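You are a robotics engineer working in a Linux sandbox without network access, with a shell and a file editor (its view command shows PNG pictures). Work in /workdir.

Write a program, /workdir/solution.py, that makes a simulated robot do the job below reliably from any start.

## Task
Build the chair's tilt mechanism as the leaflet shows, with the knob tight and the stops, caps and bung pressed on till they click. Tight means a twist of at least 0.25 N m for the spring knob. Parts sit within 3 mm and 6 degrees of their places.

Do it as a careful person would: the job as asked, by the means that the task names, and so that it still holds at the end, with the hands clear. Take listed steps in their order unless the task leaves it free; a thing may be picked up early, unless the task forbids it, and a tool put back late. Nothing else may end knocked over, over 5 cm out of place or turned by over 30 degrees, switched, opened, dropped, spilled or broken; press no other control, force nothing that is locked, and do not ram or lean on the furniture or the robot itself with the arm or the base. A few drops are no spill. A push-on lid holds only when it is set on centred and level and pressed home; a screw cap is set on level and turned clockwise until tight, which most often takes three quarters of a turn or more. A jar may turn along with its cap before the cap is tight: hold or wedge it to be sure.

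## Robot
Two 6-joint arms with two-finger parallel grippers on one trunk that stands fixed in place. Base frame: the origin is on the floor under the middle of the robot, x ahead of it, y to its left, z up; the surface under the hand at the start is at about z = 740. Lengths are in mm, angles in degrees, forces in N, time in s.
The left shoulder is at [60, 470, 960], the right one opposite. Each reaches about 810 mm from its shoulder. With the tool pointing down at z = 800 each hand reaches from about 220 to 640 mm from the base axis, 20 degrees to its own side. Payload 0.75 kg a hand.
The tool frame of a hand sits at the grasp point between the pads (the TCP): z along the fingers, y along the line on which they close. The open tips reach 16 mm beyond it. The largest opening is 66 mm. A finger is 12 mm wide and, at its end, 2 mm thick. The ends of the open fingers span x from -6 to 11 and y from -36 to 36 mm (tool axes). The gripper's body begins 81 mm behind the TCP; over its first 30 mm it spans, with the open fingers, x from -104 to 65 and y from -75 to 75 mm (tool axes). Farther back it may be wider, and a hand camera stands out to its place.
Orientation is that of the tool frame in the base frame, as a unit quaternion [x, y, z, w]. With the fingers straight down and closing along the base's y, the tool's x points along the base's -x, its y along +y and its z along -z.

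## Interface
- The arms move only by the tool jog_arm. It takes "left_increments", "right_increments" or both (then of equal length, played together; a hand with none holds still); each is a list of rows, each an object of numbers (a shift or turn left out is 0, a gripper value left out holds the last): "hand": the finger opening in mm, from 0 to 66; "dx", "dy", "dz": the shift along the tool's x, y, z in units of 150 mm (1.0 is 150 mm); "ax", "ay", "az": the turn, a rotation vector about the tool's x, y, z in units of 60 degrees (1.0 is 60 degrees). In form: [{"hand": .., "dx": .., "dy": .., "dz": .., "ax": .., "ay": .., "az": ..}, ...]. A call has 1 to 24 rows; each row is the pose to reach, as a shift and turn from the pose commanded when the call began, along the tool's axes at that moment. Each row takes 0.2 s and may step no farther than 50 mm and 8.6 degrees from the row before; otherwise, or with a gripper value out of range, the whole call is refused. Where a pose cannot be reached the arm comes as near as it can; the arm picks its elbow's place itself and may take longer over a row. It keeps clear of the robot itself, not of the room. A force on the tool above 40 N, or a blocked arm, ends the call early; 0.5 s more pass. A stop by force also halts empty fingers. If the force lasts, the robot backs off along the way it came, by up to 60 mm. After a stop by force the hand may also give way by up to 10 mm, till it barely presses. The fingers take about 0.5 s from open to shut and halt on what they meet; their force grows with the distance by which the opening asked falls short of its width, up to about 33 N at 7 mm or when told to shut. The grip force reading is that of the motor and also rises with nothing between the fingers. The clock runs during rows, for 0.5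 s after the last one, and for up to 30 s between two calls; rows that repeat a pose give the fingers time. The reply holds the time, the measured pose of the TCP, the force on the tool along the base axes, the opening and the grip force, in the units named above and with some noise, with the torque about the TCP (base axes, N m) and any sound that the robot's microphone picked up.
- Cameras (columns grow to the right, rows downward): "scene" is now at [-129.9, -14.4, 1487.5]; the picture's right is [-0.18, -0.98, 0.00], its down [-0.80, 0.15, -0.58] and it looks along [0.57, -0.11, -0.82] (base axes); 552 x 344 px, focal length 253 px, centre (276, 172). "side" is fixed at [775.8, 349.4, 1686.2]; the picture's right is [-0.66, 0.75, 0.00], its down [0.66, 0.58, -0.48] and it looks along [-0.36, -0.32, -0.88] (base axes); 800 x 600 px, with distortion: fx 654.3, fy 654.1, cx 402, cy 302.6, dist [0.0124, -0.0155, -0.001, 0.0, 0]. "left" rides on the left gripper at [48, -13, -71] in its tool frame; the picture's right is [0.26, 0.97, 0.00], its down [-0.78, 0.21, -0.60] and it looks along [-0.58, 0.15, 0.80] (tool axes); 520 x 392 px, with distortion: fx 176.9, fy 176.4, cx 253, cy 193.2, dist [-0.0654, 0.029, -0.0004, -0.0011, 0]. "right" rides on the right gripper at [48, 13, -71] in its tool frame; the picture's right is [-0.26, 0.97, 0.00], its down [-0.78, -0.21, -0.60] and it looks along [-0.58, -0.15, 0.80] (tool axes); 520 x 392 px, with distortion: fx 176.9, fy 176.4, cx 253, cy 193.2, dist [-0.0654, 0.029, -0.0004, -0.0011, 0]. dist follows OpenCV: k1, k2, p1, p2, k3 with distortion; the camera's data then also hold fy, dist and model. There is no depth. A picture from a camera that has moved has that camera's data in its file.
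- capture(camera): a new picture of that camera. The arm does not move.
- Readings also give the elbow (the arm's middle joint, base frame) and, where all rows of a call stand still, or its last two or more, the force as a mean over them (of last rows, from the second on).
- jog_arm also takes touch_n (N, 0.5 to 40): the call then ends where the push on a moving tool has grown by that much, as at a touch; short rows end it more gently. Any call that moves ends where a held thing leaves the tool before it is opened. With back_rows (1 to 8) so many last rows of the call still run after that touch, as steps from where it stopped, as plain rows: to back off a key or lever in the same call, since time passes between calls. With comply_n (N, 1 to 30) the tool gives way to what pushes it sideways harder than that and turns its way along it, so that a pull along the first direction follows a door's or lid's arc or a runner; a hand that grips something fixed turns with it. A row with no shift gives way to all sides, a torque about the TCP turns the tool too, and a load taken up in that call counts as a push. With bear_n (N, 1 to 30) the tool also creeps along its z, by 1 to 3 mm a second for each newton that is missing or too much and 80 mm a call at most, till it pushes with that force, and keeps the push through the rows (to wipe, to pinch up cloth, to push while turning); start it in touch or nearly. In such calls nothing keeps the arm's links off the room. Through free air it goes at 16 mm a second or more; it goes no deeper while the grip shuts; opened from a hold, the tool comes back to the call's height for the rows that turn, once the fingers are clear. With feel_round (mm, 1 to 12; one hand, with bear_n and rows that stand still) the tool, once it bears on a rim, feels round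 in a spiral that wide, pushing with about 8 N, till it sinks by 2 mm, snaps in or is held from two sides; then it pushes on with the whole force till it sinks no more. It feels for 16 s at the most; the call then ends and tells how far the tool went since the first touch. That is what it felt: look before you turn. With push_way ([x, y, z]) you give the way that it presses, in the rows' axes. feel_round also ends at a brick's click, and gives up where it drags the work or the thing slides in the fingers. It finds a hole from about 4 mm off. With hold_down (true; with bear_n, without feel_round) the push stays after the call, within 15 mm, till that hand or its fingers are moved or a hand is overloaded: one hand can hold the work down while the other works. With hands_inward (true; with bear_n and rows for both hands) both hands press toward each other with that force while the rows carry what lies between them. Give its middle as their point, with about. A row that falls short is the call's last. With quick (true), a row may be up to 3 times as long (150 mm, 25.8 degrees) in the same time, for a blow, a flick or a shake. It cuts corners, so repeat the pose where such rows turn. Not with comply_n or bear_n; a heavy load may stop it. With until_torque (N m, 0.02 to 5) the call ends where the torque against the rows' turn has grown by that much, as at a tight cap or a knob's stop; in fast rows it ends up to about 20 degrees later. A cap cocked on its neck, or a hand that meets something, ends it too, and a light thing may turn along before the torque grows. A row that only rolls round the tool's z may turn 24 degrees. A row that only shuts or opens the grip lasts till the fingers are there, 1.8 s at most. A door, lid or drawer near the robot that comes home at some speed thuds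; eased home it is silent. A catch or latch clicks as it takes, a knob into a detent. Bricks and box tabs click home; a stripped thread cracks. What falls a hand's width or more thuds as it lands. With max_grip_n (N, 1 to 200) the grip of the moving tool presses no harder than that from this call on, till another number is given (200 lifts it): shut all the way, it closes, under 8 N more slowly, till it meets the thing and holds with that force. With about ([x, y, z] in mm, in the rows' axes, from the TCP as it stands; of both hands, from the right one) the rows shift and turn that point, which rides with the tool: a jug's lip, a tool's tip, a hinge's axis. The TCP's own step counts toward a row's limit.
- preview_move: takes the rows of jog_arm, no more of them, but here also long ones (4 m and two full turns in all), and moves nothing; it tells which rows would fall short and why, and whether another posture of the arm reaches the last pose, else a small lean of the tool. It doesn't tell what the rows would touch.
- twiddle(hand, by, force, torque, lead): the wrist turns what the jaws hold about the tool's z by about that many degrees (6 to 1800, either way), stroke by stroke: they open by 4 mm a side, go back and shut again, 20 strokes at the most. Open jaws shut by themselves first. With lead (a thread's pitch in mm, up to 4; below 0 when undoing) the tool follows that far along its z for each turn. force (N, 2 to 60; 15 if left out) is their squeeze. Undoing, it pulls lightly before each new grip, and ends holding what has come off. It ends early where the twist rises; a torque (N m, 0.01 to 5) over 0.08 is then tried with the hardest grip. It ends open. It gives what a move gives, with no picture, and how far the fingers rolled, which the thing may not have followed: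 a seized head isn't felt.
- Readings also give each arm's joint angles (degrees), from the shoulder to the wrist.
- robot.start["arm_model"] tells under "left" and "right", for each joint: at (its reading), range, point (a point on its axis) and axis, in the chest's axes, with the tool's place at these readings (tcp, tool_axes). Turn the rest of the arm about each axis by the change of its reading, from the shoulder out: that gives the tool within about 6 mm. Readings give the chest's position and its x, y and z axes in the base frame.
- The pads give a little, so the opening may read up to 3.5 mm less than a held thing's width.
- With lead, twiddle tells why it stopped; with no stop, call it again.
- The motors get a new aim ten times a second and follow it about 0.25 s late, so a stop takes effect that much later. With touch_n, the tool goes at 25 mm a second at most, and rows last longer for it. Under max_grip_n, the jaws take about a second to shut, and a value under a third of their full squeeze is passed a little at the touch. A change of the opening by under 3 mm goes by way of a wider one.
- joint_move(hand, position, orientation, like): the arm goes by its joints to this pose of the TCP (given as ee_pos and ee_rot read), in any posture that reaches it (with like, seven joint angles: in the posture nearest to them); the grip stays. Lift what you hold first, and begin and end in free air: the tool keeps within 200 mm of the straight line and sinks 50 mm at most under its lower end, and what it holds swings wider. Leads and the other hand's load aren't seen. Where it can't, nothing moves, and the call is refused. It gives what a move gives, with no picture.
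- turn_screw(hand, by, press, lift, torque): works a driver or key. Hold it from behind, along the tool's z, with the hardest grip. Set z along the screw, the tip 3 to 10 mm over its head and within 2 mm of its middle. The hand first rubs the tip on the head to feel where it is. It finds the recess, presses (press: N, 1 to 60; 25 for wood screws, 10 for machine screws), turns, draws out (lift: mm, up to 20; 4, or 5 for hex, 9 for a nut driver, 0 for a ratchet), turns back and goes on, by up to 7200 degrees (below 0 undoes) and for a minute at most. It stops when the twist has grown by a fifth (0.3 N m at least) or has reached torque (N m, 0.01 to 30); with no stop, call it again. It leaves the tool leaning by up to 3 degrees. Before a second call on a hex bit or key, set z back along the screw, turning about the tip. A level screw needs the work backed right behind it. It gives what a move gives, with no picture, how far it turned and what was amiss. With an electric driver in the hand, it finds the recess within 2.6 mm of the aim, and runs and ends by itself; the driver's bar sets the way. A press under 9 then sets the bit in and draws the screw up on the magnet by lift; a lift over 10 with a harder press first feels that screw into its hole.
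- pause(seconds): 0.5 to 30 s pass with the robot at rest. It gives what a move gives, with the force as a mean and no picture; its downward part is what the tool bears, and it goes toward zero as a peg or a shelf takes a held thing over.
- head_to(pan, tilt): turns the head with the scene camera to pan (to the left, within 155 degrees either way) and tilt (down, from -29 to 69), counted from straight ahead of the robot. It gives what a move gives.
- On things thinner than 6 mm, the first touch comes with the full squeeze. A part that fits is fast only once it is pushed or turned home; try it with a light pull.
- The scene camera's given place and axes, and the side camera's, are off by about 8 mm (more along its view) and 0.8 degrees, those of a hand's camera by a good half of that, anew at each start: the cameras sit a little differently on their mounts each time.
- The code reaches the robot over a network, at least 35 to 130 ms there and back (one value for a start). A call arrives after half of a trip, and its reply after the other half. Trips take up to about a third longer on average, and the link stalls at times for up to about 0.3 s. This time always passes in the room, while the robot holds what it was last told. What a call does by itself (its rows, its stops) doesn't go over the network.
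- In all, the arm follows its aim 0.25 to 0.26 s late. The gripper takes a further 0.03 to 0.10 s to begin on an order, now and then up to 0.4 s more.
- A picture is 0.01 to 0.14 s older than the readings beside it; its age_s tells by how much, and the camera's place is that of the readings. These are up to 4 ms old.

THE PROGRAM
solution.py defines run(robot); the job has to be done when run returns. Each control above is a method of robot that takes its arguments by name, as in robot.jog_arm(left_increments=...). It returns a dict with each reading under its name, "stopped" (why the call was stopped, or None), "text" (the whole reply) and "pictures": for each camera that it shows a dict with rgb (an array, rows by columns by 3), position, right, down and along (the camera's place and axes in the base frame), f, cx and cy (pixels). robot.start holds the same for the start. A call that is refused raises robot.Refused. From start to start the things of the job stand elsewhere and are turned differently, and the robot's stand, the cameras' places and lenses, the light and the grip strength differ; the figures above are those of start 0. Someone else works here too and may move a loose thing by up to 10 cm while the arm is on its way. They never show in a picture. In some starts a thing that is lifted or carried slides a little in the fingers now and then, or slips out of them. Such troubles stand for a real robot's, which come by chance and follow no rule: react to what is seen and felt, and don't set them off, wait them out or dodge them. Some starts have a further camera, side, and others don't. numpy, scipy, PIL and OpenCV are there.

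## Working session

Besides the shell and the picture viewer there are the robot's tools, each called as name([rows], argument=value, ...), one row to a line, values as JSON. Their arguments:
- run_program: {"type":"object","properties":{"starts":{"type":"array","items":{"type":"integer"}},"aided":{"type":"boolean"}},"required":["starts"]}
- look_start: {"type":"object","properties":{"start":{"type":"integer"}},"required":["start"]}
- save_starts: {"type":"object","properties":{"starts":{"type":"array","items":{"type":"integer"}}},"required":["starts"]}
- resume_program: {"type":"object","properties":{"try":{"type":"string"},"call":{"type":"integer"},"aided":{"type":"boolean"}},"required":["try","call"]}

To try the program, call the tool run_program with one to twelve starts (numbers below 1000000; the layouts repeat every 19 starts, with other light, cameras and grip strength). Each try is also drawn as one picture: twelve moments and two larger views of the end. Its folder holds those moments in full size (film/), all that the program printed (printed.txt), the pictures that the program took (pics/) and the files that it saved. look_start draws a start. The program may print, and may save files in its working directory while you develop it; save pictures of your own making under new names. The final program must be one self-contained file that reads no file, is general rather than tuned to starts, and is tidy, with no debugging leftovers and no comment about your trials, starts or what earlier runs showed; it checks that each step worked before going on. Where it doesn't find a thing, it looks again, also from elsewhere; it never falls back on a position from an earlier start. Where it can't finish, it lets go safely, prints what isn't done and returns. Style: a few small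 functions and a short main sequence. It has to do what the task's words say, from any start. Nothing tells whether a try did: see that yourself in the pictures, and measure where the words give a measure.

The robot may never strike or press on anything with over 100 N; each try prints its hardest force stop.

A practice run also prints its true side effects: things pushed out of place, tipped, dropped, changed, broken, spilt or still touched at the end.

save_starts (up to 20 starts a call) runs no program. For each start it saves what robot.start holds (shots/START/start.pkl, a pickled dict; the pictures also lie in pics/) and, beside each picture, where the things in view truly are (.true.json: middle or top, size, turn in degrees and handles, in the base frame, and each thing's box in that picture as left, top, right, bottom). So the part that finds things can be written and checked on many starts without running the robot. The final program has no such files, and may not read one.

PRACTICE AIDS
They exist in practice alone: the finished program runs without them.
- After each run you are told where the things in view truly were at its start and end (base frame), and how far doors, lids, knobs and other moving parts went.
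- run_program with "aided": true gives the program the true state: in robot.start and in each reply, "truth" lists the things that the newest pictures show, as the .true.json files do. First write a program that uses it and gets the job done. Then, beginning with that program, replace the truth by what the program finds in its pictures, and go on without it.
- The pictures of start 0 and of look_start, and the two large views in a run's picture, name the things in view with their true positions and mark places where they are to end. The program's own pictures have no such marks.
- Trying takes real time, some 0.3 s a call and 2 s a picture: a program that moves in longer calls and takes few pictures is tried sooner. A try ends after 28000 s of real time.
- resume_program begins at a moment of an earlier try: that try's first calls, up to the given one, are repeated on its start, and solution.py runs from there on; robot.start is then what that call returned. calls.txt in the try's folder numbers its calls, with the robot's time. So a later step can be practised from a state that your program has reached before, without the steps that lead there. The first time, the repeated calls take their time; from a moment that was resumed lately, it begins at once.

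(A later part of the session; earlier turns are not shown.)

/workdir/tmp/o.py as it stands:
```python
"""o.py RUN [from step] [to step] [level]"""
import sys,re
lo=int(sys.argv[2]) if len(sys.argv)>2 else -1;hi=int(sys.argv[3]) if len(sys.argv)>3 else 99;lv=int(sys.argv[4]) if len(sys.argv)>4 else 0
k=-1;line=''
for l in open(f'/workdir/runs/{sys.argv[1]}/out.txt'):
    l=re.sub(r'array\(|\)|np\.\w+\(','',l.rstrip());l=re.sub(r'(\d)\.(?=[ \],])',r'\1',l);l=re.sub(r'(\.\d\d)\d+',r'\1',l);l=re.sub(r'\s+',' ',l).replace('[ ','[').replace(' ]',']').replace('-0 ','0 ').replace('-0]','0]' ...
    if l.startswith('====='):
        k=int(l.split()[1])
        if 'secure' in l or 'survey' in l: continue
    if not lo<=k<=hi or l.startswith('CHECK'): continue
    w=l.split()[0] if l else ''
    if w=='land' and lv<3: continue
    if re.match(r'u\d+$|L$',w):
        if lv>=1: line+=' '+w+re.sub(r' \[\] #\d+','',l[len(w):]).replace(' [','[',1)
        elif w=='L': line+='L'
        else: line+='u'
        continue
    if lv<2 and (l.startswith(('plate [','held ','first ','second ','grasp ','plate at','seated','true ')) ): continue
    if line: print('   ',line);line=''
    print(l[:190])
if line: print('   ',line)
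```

```bash
cd /workdir; for s in 85 86 92; do echo "=========== $s"; python tmp/o.py 045_start$s 14 14 | cut -c1-150 | head -24; done; echo; python tmp/o.py 045_start76 11 11 | cut -c1-200 | head -12;  python tmp/o.py 045_start89 11 11 | cut -c1-200 | head -40
```

```text
=========== 85
===== 14 fit_part #997
inspect bung right (0, -20, 75 [619.3 -279.9 766.4] 0.81 ([635.6, -274.2, 762.7, 5.4, -63.2, 10.6], False
laying 0 right [590 -370 752] 0.4
plans bung [('right', 4.3, None]
take bung right 4.6 [624.6 -276.3 768.3] [9.9 -0.2 26.7 -1.2 -140 -0.4]
inspect bung right (0, -20, 75 [591 -370 765.9] 0.74 ([596.1, -363 , 759.1, 14.1, -31.3, 43.8], False
laying 0 right [590 -370 752] 0.2
plans bung [('right', 4.3, None]
take bung right 4.5 [591.4 -368 769.5] [-3.3 -0.1 31.5 180 2.7 0]
inspect bung right (0, -20, 75 [589.8 -369 767.7] 0.88 ([605.7, -376.4, 763.7, -1.9, -63.6, -2.8], False
laying 0 right [590 -370 752] 0.3
plans bung [('right', 4.3, None]
take bung right 4.6 [594.5 -375.8 769.3] [9.9 0 26.7 -0.2 -140 -0.1]
inspect bung right (0, -20, 75 [591 -369.2 766.3] 0.73 ([596.5, -363 , 759.2, 14.3, -31.5, 43.7], False
laying 0 right [590 -370 752] 0.2
plans bung [('right', 4.3, None]
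take bung right 4.5 [591.8 -368 769.6] [-3.3 -0.1 31.5 180 3 0]
TROUBLE the bung cannot be brought to its place #1095
===== 14 fit_part #1095
inspect bung right (0, -20, 75 [589.9 -370.5 766.8] 0.88 ([605.5, -379.8, 763.2, -1.9, -63.1, -2.8], False
laying 0 right [590 -370 752] 0.3
plans bung [('right', 4.3, None]
take bung right 4.6 [594.3 -379.1 768.9] [9.9 0 26.7 -0.2 -140 -0.1]
inspect bung right (0, -20, 75 [590.8 -369.5 766.2] 0.73 ([595.6, -363.8, 759 , 13.7, -30.3, 43.8], False
=========== 86
===== 14 fit_part #946
inspect bung right (0, -20, 75 [594.6 -76.1 755] 0.64 ([589.8, -75.4, 775 , 0 , 179.5, 0.7], False
laying 0 right [515 -175 740] None
laying 0 right [350 95 740] None
laying 0 right [410 95 740] None
laying 0 left [350 95 740] None
laying 0 left [515 -130 740] None
laying 0 left [410 95 740] None
laying 1 right [352.9 105.9 752.4] None
laying 1 right [412.9 105.9 752.4] None
laying 1 right [292.9 165.9 752.4] None
laying 1 left [352.9 105.9 752.4] None
laying 1 left [412.9 105.9 752.4] None
laying 1 left [292.9 165.9 752.4] None
laying 2 right [367.9 84.1 752.4] 23.0
laying 2 right [337.9 129.1 752.4] 20.7
laying 2 right [427.9 84.1 752.4] None
laying 2 left [367.9 84.1 752.4] None
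laying 2 left [337.9 129.1 752.4] None
laying 2 left [427.9 84.1 752.4] None
take bung right 65.7 [589.9 -75.3 762.5] [10.6 -2.8 15.1 -70.2 9.2 150.6]
BLOCKED [0.4 -3.1 -4.6 -0.2 0.2 0.1] #961
inspect bung left (0, -5, 75 [336.3 142.1 760.8] -0.0 ([349.8, 128.6, 740 , 0 , 0 , 0], False
detect bung 0.49(291 171 0.44(291 172 0.24(293 149 0.70(291 173
=========== 92
===== 14 fit_part #951
inspect bung right (0, -20, 75 [596.7 -322.2 778] 0.78 ([614.3, -317.7, 762.7, 8.3, -65.2, 14.1], False
laying 0 right [530 -340 752] 0.4
plans bung [('right', 4.3, None]
take bung right 4.7 [603.3 -320.7 767.9] [10.9 -0.1 24.9 -0.8 -130 -0.4]
inspect bung right (0, -20, 75 [531.2 -339.3 767.3] 0.76 ([527.4, -325.8, 765.3, 45.5, -51.3, 74.5], False
laying 0 right [530 -340 752] 0.3
plans bung [('right', 4.3, None]
take bung right 4.6 [526.1 -336.9 771] [9.9 -0.1 26.7 -0.4 -140 -0.1]
inspect bung right (0, -20, 75 [530.7 -338.2 765.5] 0.85 ([544.5, -336.7, 763 , 1.9, -62.5, 2.9], False
laying 0 right [530 -340 752] 0.4
plans bung [('right', 4.3, None]
take bung right 4.6 [533.4 -337.3 768.7] [10.9 0 24.9 0.2 -130 0.1]
inspect bung right (0, -20, 75 [531.3 -339.1 768.5] 0.74 ([530.5, -326.6, 764.4, 52.6, -50.5, 80.8], False
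laying 0 right [530 -340 752] 0.3
plans bung [('right', 4.3, None]
take bung right 4.6 [530.9 -338 769.5] [9.9 0 26.7 0.1 -140 0]
TROUBLE the bung cannot be brought to its place #1044
===== 14 fit_part #1044
inspect bung right (0, -20, 75 [530.3 -338.8 765.6] 0.85 ([544.9, -336.8, 763 , 2 , -62.8, 2.9], False
laying 0 right [530 -340 752] 0.4
plans bung [('right', 4.3, None]
take bung right 4.6 [533.8 -337.5 768.7] [10.9 0 24.9 0.2 -130 0.1]
inspect bung right (0, -20, 75 [530.9 -337.6 768.2] 0.76 ([526.9, -326.2, 765.5, 45.6, -50.7, 75.3], False

===== 11 fit_part #733
inspect spring right (0, -5, 75 [325.1 -522.2 755.9] 0.44 ([323.5, -498.3, 757.1, 71.9, -67.8, 71.7], False
detect spring 0.44(323 -498 0.25(323 -485 0.23(325 -512 0.20(333 -525
inspect spring right (0, -5, 75 [324.8 -520.3 757.1] 0.43 ([323.4, -498.6, 757.4, 73.1, -68.2, 71.6], False
detect spring 0.45(324 -500 0.20(322 -486 0.15(324 -517 0.19(324 -529 0.22(337 -525
inspect spring right (0, -5, 75 [325.2 -522.7 754] 0.4 ([322.9, -498.3, 759 , 73.9, -69 , 71.1], False
detect spring 0.54(323 -500 0.54(324 -499 0.32(324 -507 0.26(325 -471 0.55(324 -500 0.23(336 -528
inspect spring right (0, -5, 75 [324.6 -522.2 755.5] 0.43 ([323.1, -498.2, 757.4, 72.3, -67.7, 71.9], False
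inspect spring right (0, -5, 75 [324.6 -522 755.6] 0.42 ([323.5, -498.7, 756.9, 72.4, -68.1, 71.5], False
inspect spring right (0, -5, 75 [324.8 -521.5 756.3] 0.41 ([323.1, -498 , 757.9, 72.4, -68 , 71.6], False
TROUBLE the spring is not to be found #825
===== 11 fit_part #825
===== 11 fit_part #812
inspect spring right (0, -20, 75 [426.6 -215.4 774] 0.05 ([466.7, -224.8, 753.6, 1.4, -90.2, 1.4], False
detect spring 0.35(333 -209 0.19(362 -170 0.15(336 -206 0.14(321 -175
inspect spring right (0, -5, 75 [332.9 -210.5 764] 0.44 ([344.4, -196.5, 756.3, 47.5, -82.3, 46.2], False
detect spring 0.48(344 -194 0.44(344 -195 0.18(334 -199 0.44(344 -196 0.15(306 -204
inspect spring right (0, -5, 75 [332.5 -213.6 753.8] 0.39 ([344.2, -197.1, 756.9, 47.2, -82 , 46.2], False
inspect spring right (0, -5, 75 [333.5 -215 755.5] 0.42 ([344.2, -196.9, 756.8, 47.2, -82.7, 45.8], False
detect spring 0.44(344 -196 0.24(351 -184 0.29(337 -209 0.22(324 -203 0.26(303 -203
inspect spring right (0, -5, 75 [333.5 -215.4 757] 0.36 ([344.9, -195.6, 755.8, 46.3, -81.1, 46.3], False
TROUBLE the spring is not to be found #906
===== 11 fit_part #906
detect spring 0.44(344 -196 0.23(351 -184 0.28(336 -209 0.22(324 -203 0.24(331 -230
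inspect spring right (0, -5, 75 [333.7 -215.6 756.7] 0.39 ([344.9, -195.1, 755.4, 46.1, -80.1, 46.9], False
TROUBLE the spring is not to be found #969
===== 11 fit_part #969
detect spring 0.45(344 -196 0.24(351 -184 0.26(337 -208 0.23(324 -203 0.24(338 -222
inspect spring right (0, -5, 75 [333.7 -215.3 756.4] 0.39 ([345.3, -194.8, 755.5, 45.8, -79.6, 47.1], False
TROUBLE the spring is not to be found #1032
===== 11 fit_part #1032
detect spring 0.44(344 -196 0.24(351 -184 0.30(337 -210 0.24(324 -203 0.26(339 -222
inspect spring right (0, -5, 75 [333.8 -215.6 757.1] 0.39 ([345.1, -195.5, 756 , 46.3, -80.9, 46.4], False
TROUBLE the spring is not to be found #1095
```

```bash
cd /workdir; wc -l src/*.py; cat build.py; cat src/job.py
```

```text
    22 src/aid.py
   308 src/arm.py
    58 src/dbg.py
   147 src/edge.py
   203 src/find.py
   221 src/geo.py
   356 src/hands.py
   512 src/job.py
   158 src/parts.py
    97 src/plan.py
   131 src/survey.py
    42 src/y1.py
    43 src/y2.py
  2298 total
"""build.py MAIN [RUN:CALL] [final]"""
import sys, re, base64, zlib
args = sys.argv[1:]
final = 'final' in args
res = [a for a in args if ':' in a]
extra = [a for a in args if ':' not in a and a != 'final']
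mods = [m for m in 'geo edge parts arm dbg survey find plan hands job'.split() if not (final and m == 'dbg')]
import os
mods = [m for m in mods if os.path.exists(f'/workdir/src/{m}.py')] + extra
imports, body = [], []
for m in mods:
    keep = []
    for l in open(f'/workdir/src/{m}.py').read().split('\n'):
        if re.match(r'from \w+ import \*', l): continue
        if final and (re.match(r'\s*(say|noted|checkpoint|verify|\w+\.note)\(', l) or l.endswith('#dbg')): continue
        if re.match(r'(import |from \S+ import )', l):
            if l not in imports: imports.append(l)
        elif l == 'RESUME = None' and res:
            run, call = res[0].split(':')
            keep.append('RESUME = %r' % base64.b64encode(zlib.compress(open(f'/workdir/runs/{run}/state_{call}.pkl', 'rb').read())).decode())
        else: keep.append(l)
    body.append('\n'.join(keep).strip('\n'))
head = open('/workdir/src/head.txt').read() if os.path.exists('/workdir/src/head.txt') else ''
open('/workdir/solution.py', 'w').write(head + '\n'.join(sorted(imports, key=lambda l: (l.startswith('from'), l))) + '\n\n' + '\n\n\n'.join(body) + '\n')
from hands import *


def stand_under(name, place):
    low, high, up = corners(name).min(0), corners(name).max(0), np.argmax(place[2, :3])
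    low[2] += 0.12 * high[2] * (high[2] > 100)
    low[up], high[up] = TRAY - HOMES[name], 0
    return [box(*zip(low, high), "wood")], place


def survey(bench):
    """Finds the plate, the trays and the parts."""
    bench.plate, views = calibrate(bench.robot, bench.arms)
    bench.table = Table(views)
    bench.loose, bench.stands = [], [peg for tray in bench.table.trays for peg in tray.pegs]
    for arm in bench.arms:
        arm.wall = 680 + arm.side * bench.table.middle
    for name in ("rocker", "lever", "pin", "seat", "washer", "bush", "pin cap", "lever cap", "knob", "spring", "bung", "stop"):
        count = sum(name == step[0] for step in STEPS)
        ways = (homes if name in HOMES else rests)(name, bench.table.trays)
        places = detect(name, views, ways, bench.table, bench.things(), count + 2)[:count]
        bench.loose += [Part(name, place, name in HOMES) for place in places] + [Part(name, None) for _ in range(count - len(places))]
        bench.stands += [stand_under(name, place) for place in places if name in HOMES]
    bench.site = choose_site(bench)
    say('edge', bench.table.edge, 'site', bench.site[:2, 3], 'trays', [t.place[:2, 3] for t in bench.table.trays])


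def inspect(bench, part, spot):
    """Looks from close by and from two sides whether the part is at the spot. Returns the pictures."""
    def poses(arm, turned, pitch, height):
        T = pose(spot, tool_axes(arm.outward(spot) + 180 + turned, pitch)) @ pose(-height / np.cos(np.radians(pitch)) * Z)
        return [T @ pose(aside * Y) for aside in (-55, 0, 55)]

    def cost(arm, turned, pitch, height):
        cost = sum(strain(arm, T) for T in poses(arm, turned, pitch, height)) + abs(turned) / 20 + abs(pitch + 20) / 10 + height / 15
        return cost if cost == np.inf else cost + sum(crowding(T, 66, bodies) for T in poses(arm, turned, pitch, height))

    bodies, trays, name = bench.obstacles(part), bench.table.trays, part.name
    large = np.ptp(corners(name), axis=0).max() > 100
    options = [(arm, *rest) for arm in bench.nearest(spot)
               for rest in grid((0, -45, 45), (-20, -30, -40, -5, 10), (125, 160) if large else (75, 115))]
    best = min(options, key=lambda option: cost(*option) + option[0].distance(spot) / 100)
    if cost(*best) == np.inf:
        return []
    arm, (first, _, second) = best[0], poses(*best)
    clear_hands(bench, arm)
    arm.travel(first, 66)
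    views = [arm.look()]
    arm.move(second)
    views.append(arm.look())
    score, place = identify(name, spot[:2], views, all_rests(name, trays), bench.table, bench.scenery(part), 54 if large else 15)
    say('inspect', name, arm.hand, best[1:], spot, round(score, 2), place is not None and (to_vector(place), part.kind.bore and bore_seen(name, place, views)))
    if place is not None: noted(arm, views[1], [(name, place)]) #dbg
    if score > (0.4 if large else 0.45):
        if part.kind.bore and bore_seen(name, place, views) < 0:
            place = place @ pose(2 * middle(name), turn(X, 180))
        part.place, part.sure = place, True
        verify(bench, part)
    return views


def look_round(bench, spot):
    """Pictures from above of the spot, or of the whole table if there is none."""
    views = []
    for arm in bench.arms if spot is None else bench.nearest(spot)[:1]:
        clear_hands(bench, arm)
        views += sweep(arm) + tour(arm, bench.plate[:3, 3]) if spot is None else tour(arm, spot)
    if spot is None:
        bench.table = Table(views)
    return views


def locate(bench, part):
    """Makes sure of the part's pose; if it has gone, searches round about and then everywhere."""
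    spot = None if part.place is None else part.middle()
    for stage in range(2 * (spot is None), 3):
        if part.sure:
            return
        views = inspect(bench, part, spot) if stage == 0 else look_round(bench, spot if stage == 1 else None)
        if part.sure or not views:
            continue
        ways = all_rests(part.name, bench.table.trays)
        for guess in detect(part.name, views, ways, bench.table, bench.things(part), 4 + stage)[:stage + 1]:
            if not part.sure:
                inspect(bench, part, apply(guess, middle(part.name)))
    if not part.sure:
        part.place = None
        raise Trouble("the %s is not to be found" % part.name)


def free_places(bench, part, attitude, arms):
    """A few level places for the part that are clear of everything, the handiest for these arms first; the last arm counts most."""
    table, points, found = bench.table, apply(attitude, skin(part.name)), []
    far = min(tray.place[0, 3] for tray in table.trays) + 120
    spots = grid(np.arange(max(table.edge + 45, 290), far, 15), np.arange(-520, 521, 15), [0])
    costs = sum(np.maximum(np.abs(arm.distance(spots) - 440) - 50, 0) ** 2 / softness for arm, softness in zip(arms[::-1], (30, 90)))
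    costs = costs + 0.15 * np.linalg.norm((spots - part.middle())[:, :2], axis=1) + np.maximum(table.edge + 110 - spots[:, 0], 0)
    bodies = bench.zone + bench.stands + bench.things(part)
    for spot in spots[np.argsort(costs)]:
        beyond = np.array([tray.outside(points + spot) for tray in table.trays])
        on_tray = beyond.max(1).min() < -15
        between = beyond.min() > 25 and table.trays[1].place[1, 3] < spot[1] < table.trays[0].place[1, 3]
        place = pose(spot + (TRAY if on_tray else TABLE) * Z)
        if (on_tray or between) and all(np.linalg.norm(place - other) > 50 for other in found):
            if all(clearance(apply(place, points), body, 28) >= 28 for body in bodies):
                found.append(place)
        if len(found) == 3:
            break
    return [place @ attitude for place in found]


def fitting_arms(bench, part, goal):
    """The arms that may fit the part, the likelier one first; a level part goes in from its own side."""
    return bench.nearest(apply(goal, 500 * Z))[:1] if part.kind.support else bench.nearest(goal[:3, 3])


def best_fitting(bench, part, place, goal):
    """The best plan for fitting the part as it lies at this place, or None."""
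    if not part.kind.support and place[2, 2] < 0.99:
        return None
    plans = [plan_fitting(arm, Part(part.name, place), goal, bench.obstacles(part)) for arm in fitting_arms(bench, part, goal)]
    say('plans', part.name, [plan and (plan.arm.hand, round(plan.cost, 1)) for plan in plans])
    return min(filter(None, plans), key=lambda plan: plan.cost, default=None)


def lay_out(bench, part, goal=None):
    """Moves the part to a free place, turned as far toward the way in which it is fitted as one grip allows."""
    name, arms, plans = part.name, bench.nearest(part.middle()), []
    next_arm = None if goal is None else fitting_arms(bench, part, goal)[0]
    level, side = part.kind.support is not None, (next_arm or arms[0]).side
    attitudes = [] if level else [resting(name, 0, -90)]
    attitudes += [resting(name, tilt, yaw * side) for tilt in part.kind.tilts if tilt % 180 for yaw in (-75, 75)]
    for rank, attitude in enumerate(attitudes):
        for arm in arms:
            for rest in free_places(bench, part, attitude, (arm, next_arm or arm)):
                if any(plan.cost < 20 + 10 * rank for plan in plans):
                    break
                plan = plan_laying(arm, part, rest, bench.obstacles(part))
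                say('   laying', rank, arm.hand, rest[:3, 3], plan and round(plan.cost, 1))
                if plan:
                    later = goal is not None and best_fitting(bench, part, rest, goal)
                    plan.cost += 10 * rank + (0 if goal is None else min(later.cost, 25) if later else 25)
                    plans.append(plan)
    if not plans:
        part.sure = False
        raise Trouble("the %s cannot be taken" % name)
    plan = min(plans, key=lambda plan: plan.cost)
    clear_hands(bench, plan.arm)
    take(bench, part, plan).set_down(plan.goal)


def put_aside(hold):
    """Sets the held part down on a free place, tilted as it is."""
    bench, arm, part, options = hold.bench, hold.arm, hold.part, []
    part.place = hold.place()
    for yaw in (0, 40, -40, 80, -80):
        R = turn(Z, yaw) @ part.place[:3, :3]
        attitude = pose((*(R @ -middle(part.name))[:2], -(corners(part.name) @ R[2]).min()), R)
        for place in free_places(bench, part, attitude, (arm,)):
            for higher in (0, 4, 8, 16):
                T = pose(higher * Z) @ place @ inv(hold.held)
                cost = strain(arm, T) + strain(arm, pose(40 * Z) @ T) + crowding(T, hold.width + 10, bench.obstacles(part))
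                options.append((cost + higher + abs(yaw) / 40, pose(higher * Z) @ place))
    if not options:
        raise Trouble("there is no room for the %s" % part.name)
    hold.set_down(min(options, key=lambda option: option[0])[1])


def recover(bench):
    """After a mishap, has the hand that carried a part put it aside, or note where it fell."""
    for hold in [arm.busy for arm in bench.arms if isinstance(arm.busy, Hold) and arm.busy.part in bench.loose]:
        hold.arm.jog([hold.arm.aim] * 3)
        say('recover', hold.part.name, hold.arm.gap, hold.place()[:3, 3])
        if hold.gripping():
            hold.withdraw()
            put_aside(hold)
        else:
            hold.part.place = pose((TRAY - hold.place()[2, 3]) * Z) @ hold.place()
            hold.let_go()


def corridors(plate):
    """The room that the hands need beside the plate for the pin and the lever."""
    return [([box(xs, np.add(y, (-25, 25)), (-20, 80), "")], plate) for xs, y in (((-130, 205), -10), ((-245, 130), -62))]


def choose_site(bench):
    """Where the plate is best worked on: well on the table, within reach, and with room for the rods."""
    ends = grid((-75, 75), np.linspace(-110, 110, 9), [6])
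    rods = np.vstack([grid(np.arange(60, 206, 5), (-28, -10, 8), [22]), grid(np.arange(-245, -60, 5), (-80, -62, -44), [25])])
    knob = next(part for part in bench.loose if part.name == "knob")
    turner = None if knob.place is None else bench.nearest(knob.middle())[0]

    def cost(site):
        stud = apply(site, STUD)
        gaps = [clearance(apply(site, ends), body) for body in bench.table.bodies]
        gaps.append(min([25] + [clearance(apply(site, rods), stand) for stand in bench.stands]))
        far = min(max(arm.distance(stud) - 535, 0) / 7 + 8 * (arm is not turner) for arm in bench.arms)
        return (far + max(max(bench.table.edge + 140, 360) - site[0, 3], 0) / 12
                + abs(site[1, 3] + 30) / 60 + np.sum(10 * np.exp(-np.array(gaps) / 6)))

    spots = grid(np.arange(max(bench.table.edge + 100, 345), 450, 10), np.arange(-130, 80, 10))
    return min((flat(x, y, -90, TABLE) for x, y in spots), key=cost)


def clear_way(bench, spots, turning):
    """Moves loose parts out of the plate's way over these spots, and out of the room that the work needs."""
    outline = grid((-80, 80), (-115, 115), (-20, 8))
    ways = [np.vstack([apply(a, outline), apply(b, outline)]) for a, b in zip(spots, spots[1:])]
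    bench.zone = [([Block(points, "")], np.eye(4)) for points in ways] + corridors(spots[-1]) * (len(bench.fitted) < 10)
    bench.zone += [([box((-95, 95), (-125, 125), (-20, 80), "")], spots[-1])] + [([Rod(152, -20, 8, "", PIVOT * Y)], T) for T in turning]

    def in_the_way(part):
        return part.place is not None and any(clearance(apply(part.place, skin(part.name)), body) < 3 for body in bench.zone)

    for part in bench.loose:
        if part.name not in HOMES and in_the_way(part):
            locate(bench, part)
            if in_the_way(part):
                lay_out(bench, part)


def drag(bench, shift):
    """Slides the plate by one of its cheeks or by the stud."""
    def tool(x, y, z, heading, pitch):
        return bench.plate @ pose((x, y, z), tool_axes(heading, pitch)) @ pose((-3.3, 0, -11))

    def cost(arm, *how):
        T = tool(*how)
        cost = sum(strain(arm, pose(at) @ T) for at in (0 * Z, 80 * Z, shift, shift + 80 * Z)) + abs(how[4]) / 10 + how[2] / 5
        return cost if cost == np.inf else cost + crowding(T, (15, 36), bench.obstacles())

    grips = np.vstack([grid((-38.2, 38.2), [PIVOT[1]], (13, 22), (-90, 90), range(-40, 41, 10)),
                       grid([0], [STUD[1]], [60], range(0, 360, 30), range(-40, 1, 10))])
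    options = [(arm, *how) for arm in bench.arms for how in grips]
    arm, *how = min(options, key=lambda option: cost(*option))
    say('drag', arm.hand, how, shift, round(cost(arm, *how), 1))
    if cost(arm, *how) == np.inf:
        raise Trouble("the plate is out of reach")
    clear_hands(bench, arm)
    before = bench.plate
    arm.travel(pose(80 * Z) @ tool(*how), 50)
    bench.relock(arm, arm.look())
    if np.linalg.norm(gap_between(before, bench.plate)) < 20:
        arm.move(pose(45 * Z) @ tool(*how), 36, 2)
        arm.move(tool(*how), within=1.5, step=10)
        arm.grip(0)
        held, end = inv(arm.true()) @ bench.plate, pose(shift + 2 * Z) @ arm.true()
        for _ in range(2):
            arm.move(end, step=10, trust=0.5)
        arm.relax()
        bench.plate = arm.true() @ held
        arm.grip(36)
        arm.retreat(80 * Z)
        bench.relock(arm, arm.look())


def spin(bench, by):
    """Turns the plate with the open fingers as a spanner between its cheeks."""
    def tool(heading, turned=0, z=0):
        T = flat(*apply(bench.plate, PIVOT)[:2], heading_of(bench.plate[:, 0]) + turned, TABLE + 23 + z)
        return T @ pose(R=tool_axes(heading - 54 * np.sign(by), 0)) @ pose(-3.3 * X)

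    def wrist(heading):
        q = arm.posture(tool(heading))
        return np.inf if q is None else max(abs(q[5]), abs(q[5] - by))

    arm = bench.nearest(apply(bench.plate, PIVOT))[0]
    by += 12 * np.sign(by)
    heading, before = min((90, 270), key=wrist), bench.plate
    say('spin', arm.hand, round(by), heading, wrist(heading))
    clear_hands(bench, arm)
    arm.travel(tool(heading, 0, 100), 36)
    bench.relock(arm, arm.look())
    if np.linalg.norm(gap_between(before, bench.plate)) < 20:
        arm.move(tool(heading, 0, 45), 12, 1.5)
        if not arm.move(tool(heading), within=3, step=10):
            arm.retreat(100 * Z)
            raise Trouble("the fingers did not get between the cheeks")
        arm.grip(66)
        by = np.clip(by, arm.q[5] - 165, arm.q[5] + 165)
        for turned in np.linspace(0, by, int(abs(by) / 45) + 2)[1:]:
            arm.move(tool(heading, turned), trust=0, step=10)
        by -= 14 * np.sign(by)
        arm.move(tool(heading, by), trust=0)
        arm.grip(12)
        arm.retreat(100 * Z)
        bench.plate = bench.plate @ pose(PIVOT) @ flat(0, 0, by) @ pose(-PIVOT)
        bench.relock(arm, arm.look())


def place_plate(bench):
    """Slides the plate to its site and, while the rocker is not in, turns its stud away from the robot."""
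    built = len(bench.fitted) > 3
    spots = np.array([bench.site[:3, 3] + more * Y for more in sorted(range(-120, 121, 10), key=abs)])
    room = np.min([tray.outside(spots) for tray in bench.table.trays], axis=0).clip(max=170)
    for _ in range(8):
        twist, pivot = wrapped(-90 - heading_of(bench.plate[:, 0])) * (not built), apply(bench.plate, PIVOT * Y)
        far = abs(twist) > 30
        shift = ((spots[room.argmax()] if far else apply(bench.site, PIVOT * Y)) - pivot) * (1, 1, 0)
        shift *= np.linalg.norm(shift) > (45 if built else 20 if far else 12)
        there = pose(shift) @ bench.plate
        turned = there @ pose(PIVOT) @ flat(0, 0, twist) @ pose(-PIVOT)
        say('plate at', bench.plate[:2, 3], round(twist))
        if not shift.any() and abs(twist) < 7:
            return
        clear_way(bench, [bench.plate, there, turned, bench.site], [there] * int(far))
        if shift.any():
            drag(bench, shift)
        else:
            spin(bench, twist)
    raise Trouble("the plate does not come to its site")


def make_ready(bench, part, seat):
    """A plan for fitting the part, which is first laid out more handily if need be."""
    for last in (False, False, True, True):
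        locate(bench, part)
        plan = best_fitting(bench, part, part.place, bench.plate @ seat)
        if plan and (last or plan.cost < 20):
            return plan
        lay_out(bench, part, bench.plate @ seat)
    raise Trouble("the %s cannot be brought to its place" % part.name)


def steady(bench, part, plan):
    """Has the other hand hold the plate down, hold the last part home, or keep away, as this part needs."""
    arm, other, support = plan.arm, bench.other(plan.arm), part.kind.support
    if support is None:
        return clear_hands(bench, arm)
    if arm.busy:
        arm.busy.let_go()
    if support == "brace" and not isinstance(other.busy, Brace):
        clear_hands(bench, other)
        near = (inv(bench.plate) @ plan.goal)[1, 3] < -30
        spots = [(-62 * other.side, y, 4) for y in ((-35, -88) if near else (18, 25, 40))]
        Brace(bench, other, spots, [(hand_model(50), plan.goal @ plan.grasp), (MODELS[part.name], plan.goal)])
    if support == "back":
        if other.busy is not bench.last:
            clear_hands(bench, other)
            bench.last.resume()
        bench.last.urge(0.5, 3, bench.last.offset()[:2])


def push_home(hold):
    """Puts the part in and presses it home; a rod is taken anew half way."""
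    kind = hold.kind
    hold.enter(kind.entry, kind.aim)
    if kind.stage:
        hold.slide(kind.stage[0])
        hold.shift_grip(kind.stage[1] * Z)
        hold.sight()
    hold.slide(-3)


def make_click(hold):
    """Presses the part, which has been let go, till it has clicked and stays on."""
    bench, back = hold.bench, hold.bench.other(hold.arm).busy
    for _ in range(3):
        hold.press()
        if isinstance(back, Hold):
            back.drive(-3, 3)
            back.arm.relax()
        seated = hold.sits()
        say('   sounds', bench.sounds)
        if hold.clicked() or not seated:
            break
    return seated


def start_thread(hold):
    """Sets the knob on the stud and turns it till the thread draws it in."""
    arm, entry = hold.arm, hold.kind.entry
    for aside in ((0, 0), (2, 0), (-1, 2), (-1, -2)):
        hold.line_up(entry + 4, aside)
        before = hold.drive(entry - 5, hold.kind.force, 0)[-1, 2]
        arm.roll(290, 20)
        hold.note('rolled')
        arm.push(3 * Z, arm.q)
        hold.note('pulled')
        arm.relax()
        if hold.offset()[2] < max(before, entry - 1) - 2:
            return
        arm.retreat(10 * Z)
        arm.roll(-290, 20)
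        hold.sight()
    raise Trouble("the knob's thread does not take")


def tighten(hold):
    """Turns the knob stroke by stroke till it has twice withstood more twist than is asked for; tells whether it did."""
    bench, arm, knob, stops = hold.bench, hold.arm, hold.bench.fitted[-1], 0
    if not arm.busy:
        clear_hands(bench, arm)
        arm.travel(hold.tool(50), 64)
    for _ in range(16):
        arm.grip(64)
        arm.roll(-150 - arm.q[5], 22)
        bench.relock(arm, arm.look())
        arm.land(pose(apply(bench.plate @ knob.place, 31 * Z), frame(-bench.plate[:3, 2], arm.true()[:3, 0])), -Z)
        arm.grip(0)
        before = arm.q[5]
        free = arm.roll(295, 12.4, until_torque=0.4)
        knob.place[2, 3] = max(knob.place[2, 3] - (arm.q[5] - before) / 360 * 1.25, hold.seat[2, 3])
        say('stroke', round(arm.q[5] - before), free, arm.gap, round(knob.place[2, 3], 1), arm.reply[arm.hand + '_ft_torque'][2])
        stops = 0 if free else stops + 1
        tight = stops > 1 and arm.q[5] - before < 60 and knob.place[2, 3] < hold.seat[2, 3] + 5
        if tight or not hold.gripping():
            break
    hold.let_go()
    return tight


def fit_part(bench):
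    """Brings the leaflet's next part to its seat; the hand still holds it."""
    name, seat = STEPS[len(bench.fitted)]
    recover(bench)
    if len(bench.fitted) < 11 and KINDS[name].support != "back":
        place_plate(bench)
    clear_way(bench, [bench.plate], [])
    side = apply(bench.plate @ seat, 300 * Z)
    part = min((p for p in bench.loose if p.name == name), key=lambda p: np.inf if p.place is None else np.linalg.norm(p.middle() - side))
    plan = make_ready(bench, part, seat)
    seat = inv(bench.plate) @ plan.goal
    if name == "knob":
        seat = seat @ flat(0, 0, plan.arm.posture(plan.goal @ plan.grasp)[5] + 140)
    steady(bench, part, plan)
    hold = take(bench, part, plan)
    hold.offer(seat)
    (start_thread if name == "knob" else push_home)(hold)
    bench.loose.remove(part)
    bench.fitted.append(Part(name, seat @ pose(hold.offset()[2] * (name == "knob") * Z)))
    bench.last = hold


def secure(bench):
    """Tightens or clicks the part just fitted and sees that it stays, unless the next step needs it held."""
    hold, following = bench.last, STEPS[len(bench.fitted):]
    if following and KINDS[following[0][0]].support == "back":
        return
    if hold.part.name == "knob":
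        if not tighten(hold) and (hold.sits() or not strayed(bench)):
            raise Trouble("the knob does not get tight")
        return
    if hold.arm.busy:
        hold.let_go()
    if (not hold.sits() or (hold.kind.clicks and not make_click(hold))) and strayed(bench):
        return
    if hold.kind.clicks and not hold.clicked():
        bench.doubts.append("the %s was not heard to click" % hold.part.name)


def strayed(bench):
    """The last part is not seen in its seat: tells whether it lies anywhere else, so that it has to be fitted anew."""
    fitted = bench.fitted.pop()
    part = Part(fitted.name, bench.plate @ fitted.place)
    say('NOT SEATED')
    try:
        locate(bench, part)
    except Trouble:
        bench.doubts.append("the %s does not show well in its seat, nor anywhere else" % part.name)
    away = part.sure and np.linalg.norm(part.middle() - apply(bench.plate @ fitted.place, middle(part.name))) > 8
    if away:
        bench.loose.append(part)
    else:
        bench.fitted.append(fitted)
    return away


def attempt(action, bench, tries=4):
    """Carries out an action, and again if it goes wrong."""
    for left in range(tries)[::-1]:
        try:
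            say('=====', len(bench.fitted) - (action is secure) - (action is survey), action.__name__, '#%d' % bench.robot.n)
            return action(bench)
        except (Trouble, bench.robot.Refused) as trouble:
            print("Trouble:", trouble)
            say('TROUBLE', trouble, '#%d' % bench.robot.n)
            if not left:
                raise Trouble(trouble)
        finally: #dbg
            checkpoint(bench.robot, dict(bench=bench, action=action.__name__))


def leave(bench):
    """Puts down whatever is carried and takes both hands away."""
    for action in (recover, lambda bench: clear_hands(bench, bench.arms[0]), lambda bench: clear_hands(bench, bench.arms[1])):
        try:
            action(bench)
        except (Trouble, bench.robot.Refused) as trouble:
            print("Trouble on leaving:", trouble)


def build(bench):
    if bench.site is None:
        attempt(survey, bench)
    for _ in range(len(STEPS) + 4):
        if len(bench.fitted) < len(STEPS):
            attempt(fit_part, bench)
            attempt(secure, bench)
            verify(bench, bench.fitted[-1])


def run(robot):
    bench = Bench(robot)
    try:
        build(bench)
    except Trouble as trouble:
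        bench.doubts.append(str(trouble))
    leave(bench)
    undone = bench.doubts + ["the %s is not fitted" % name for name, _ in STEPS[len(bench.fitted):]]
    print("Not done: " + "; ".join(undone) if undone else "The mechanism is built.")
```

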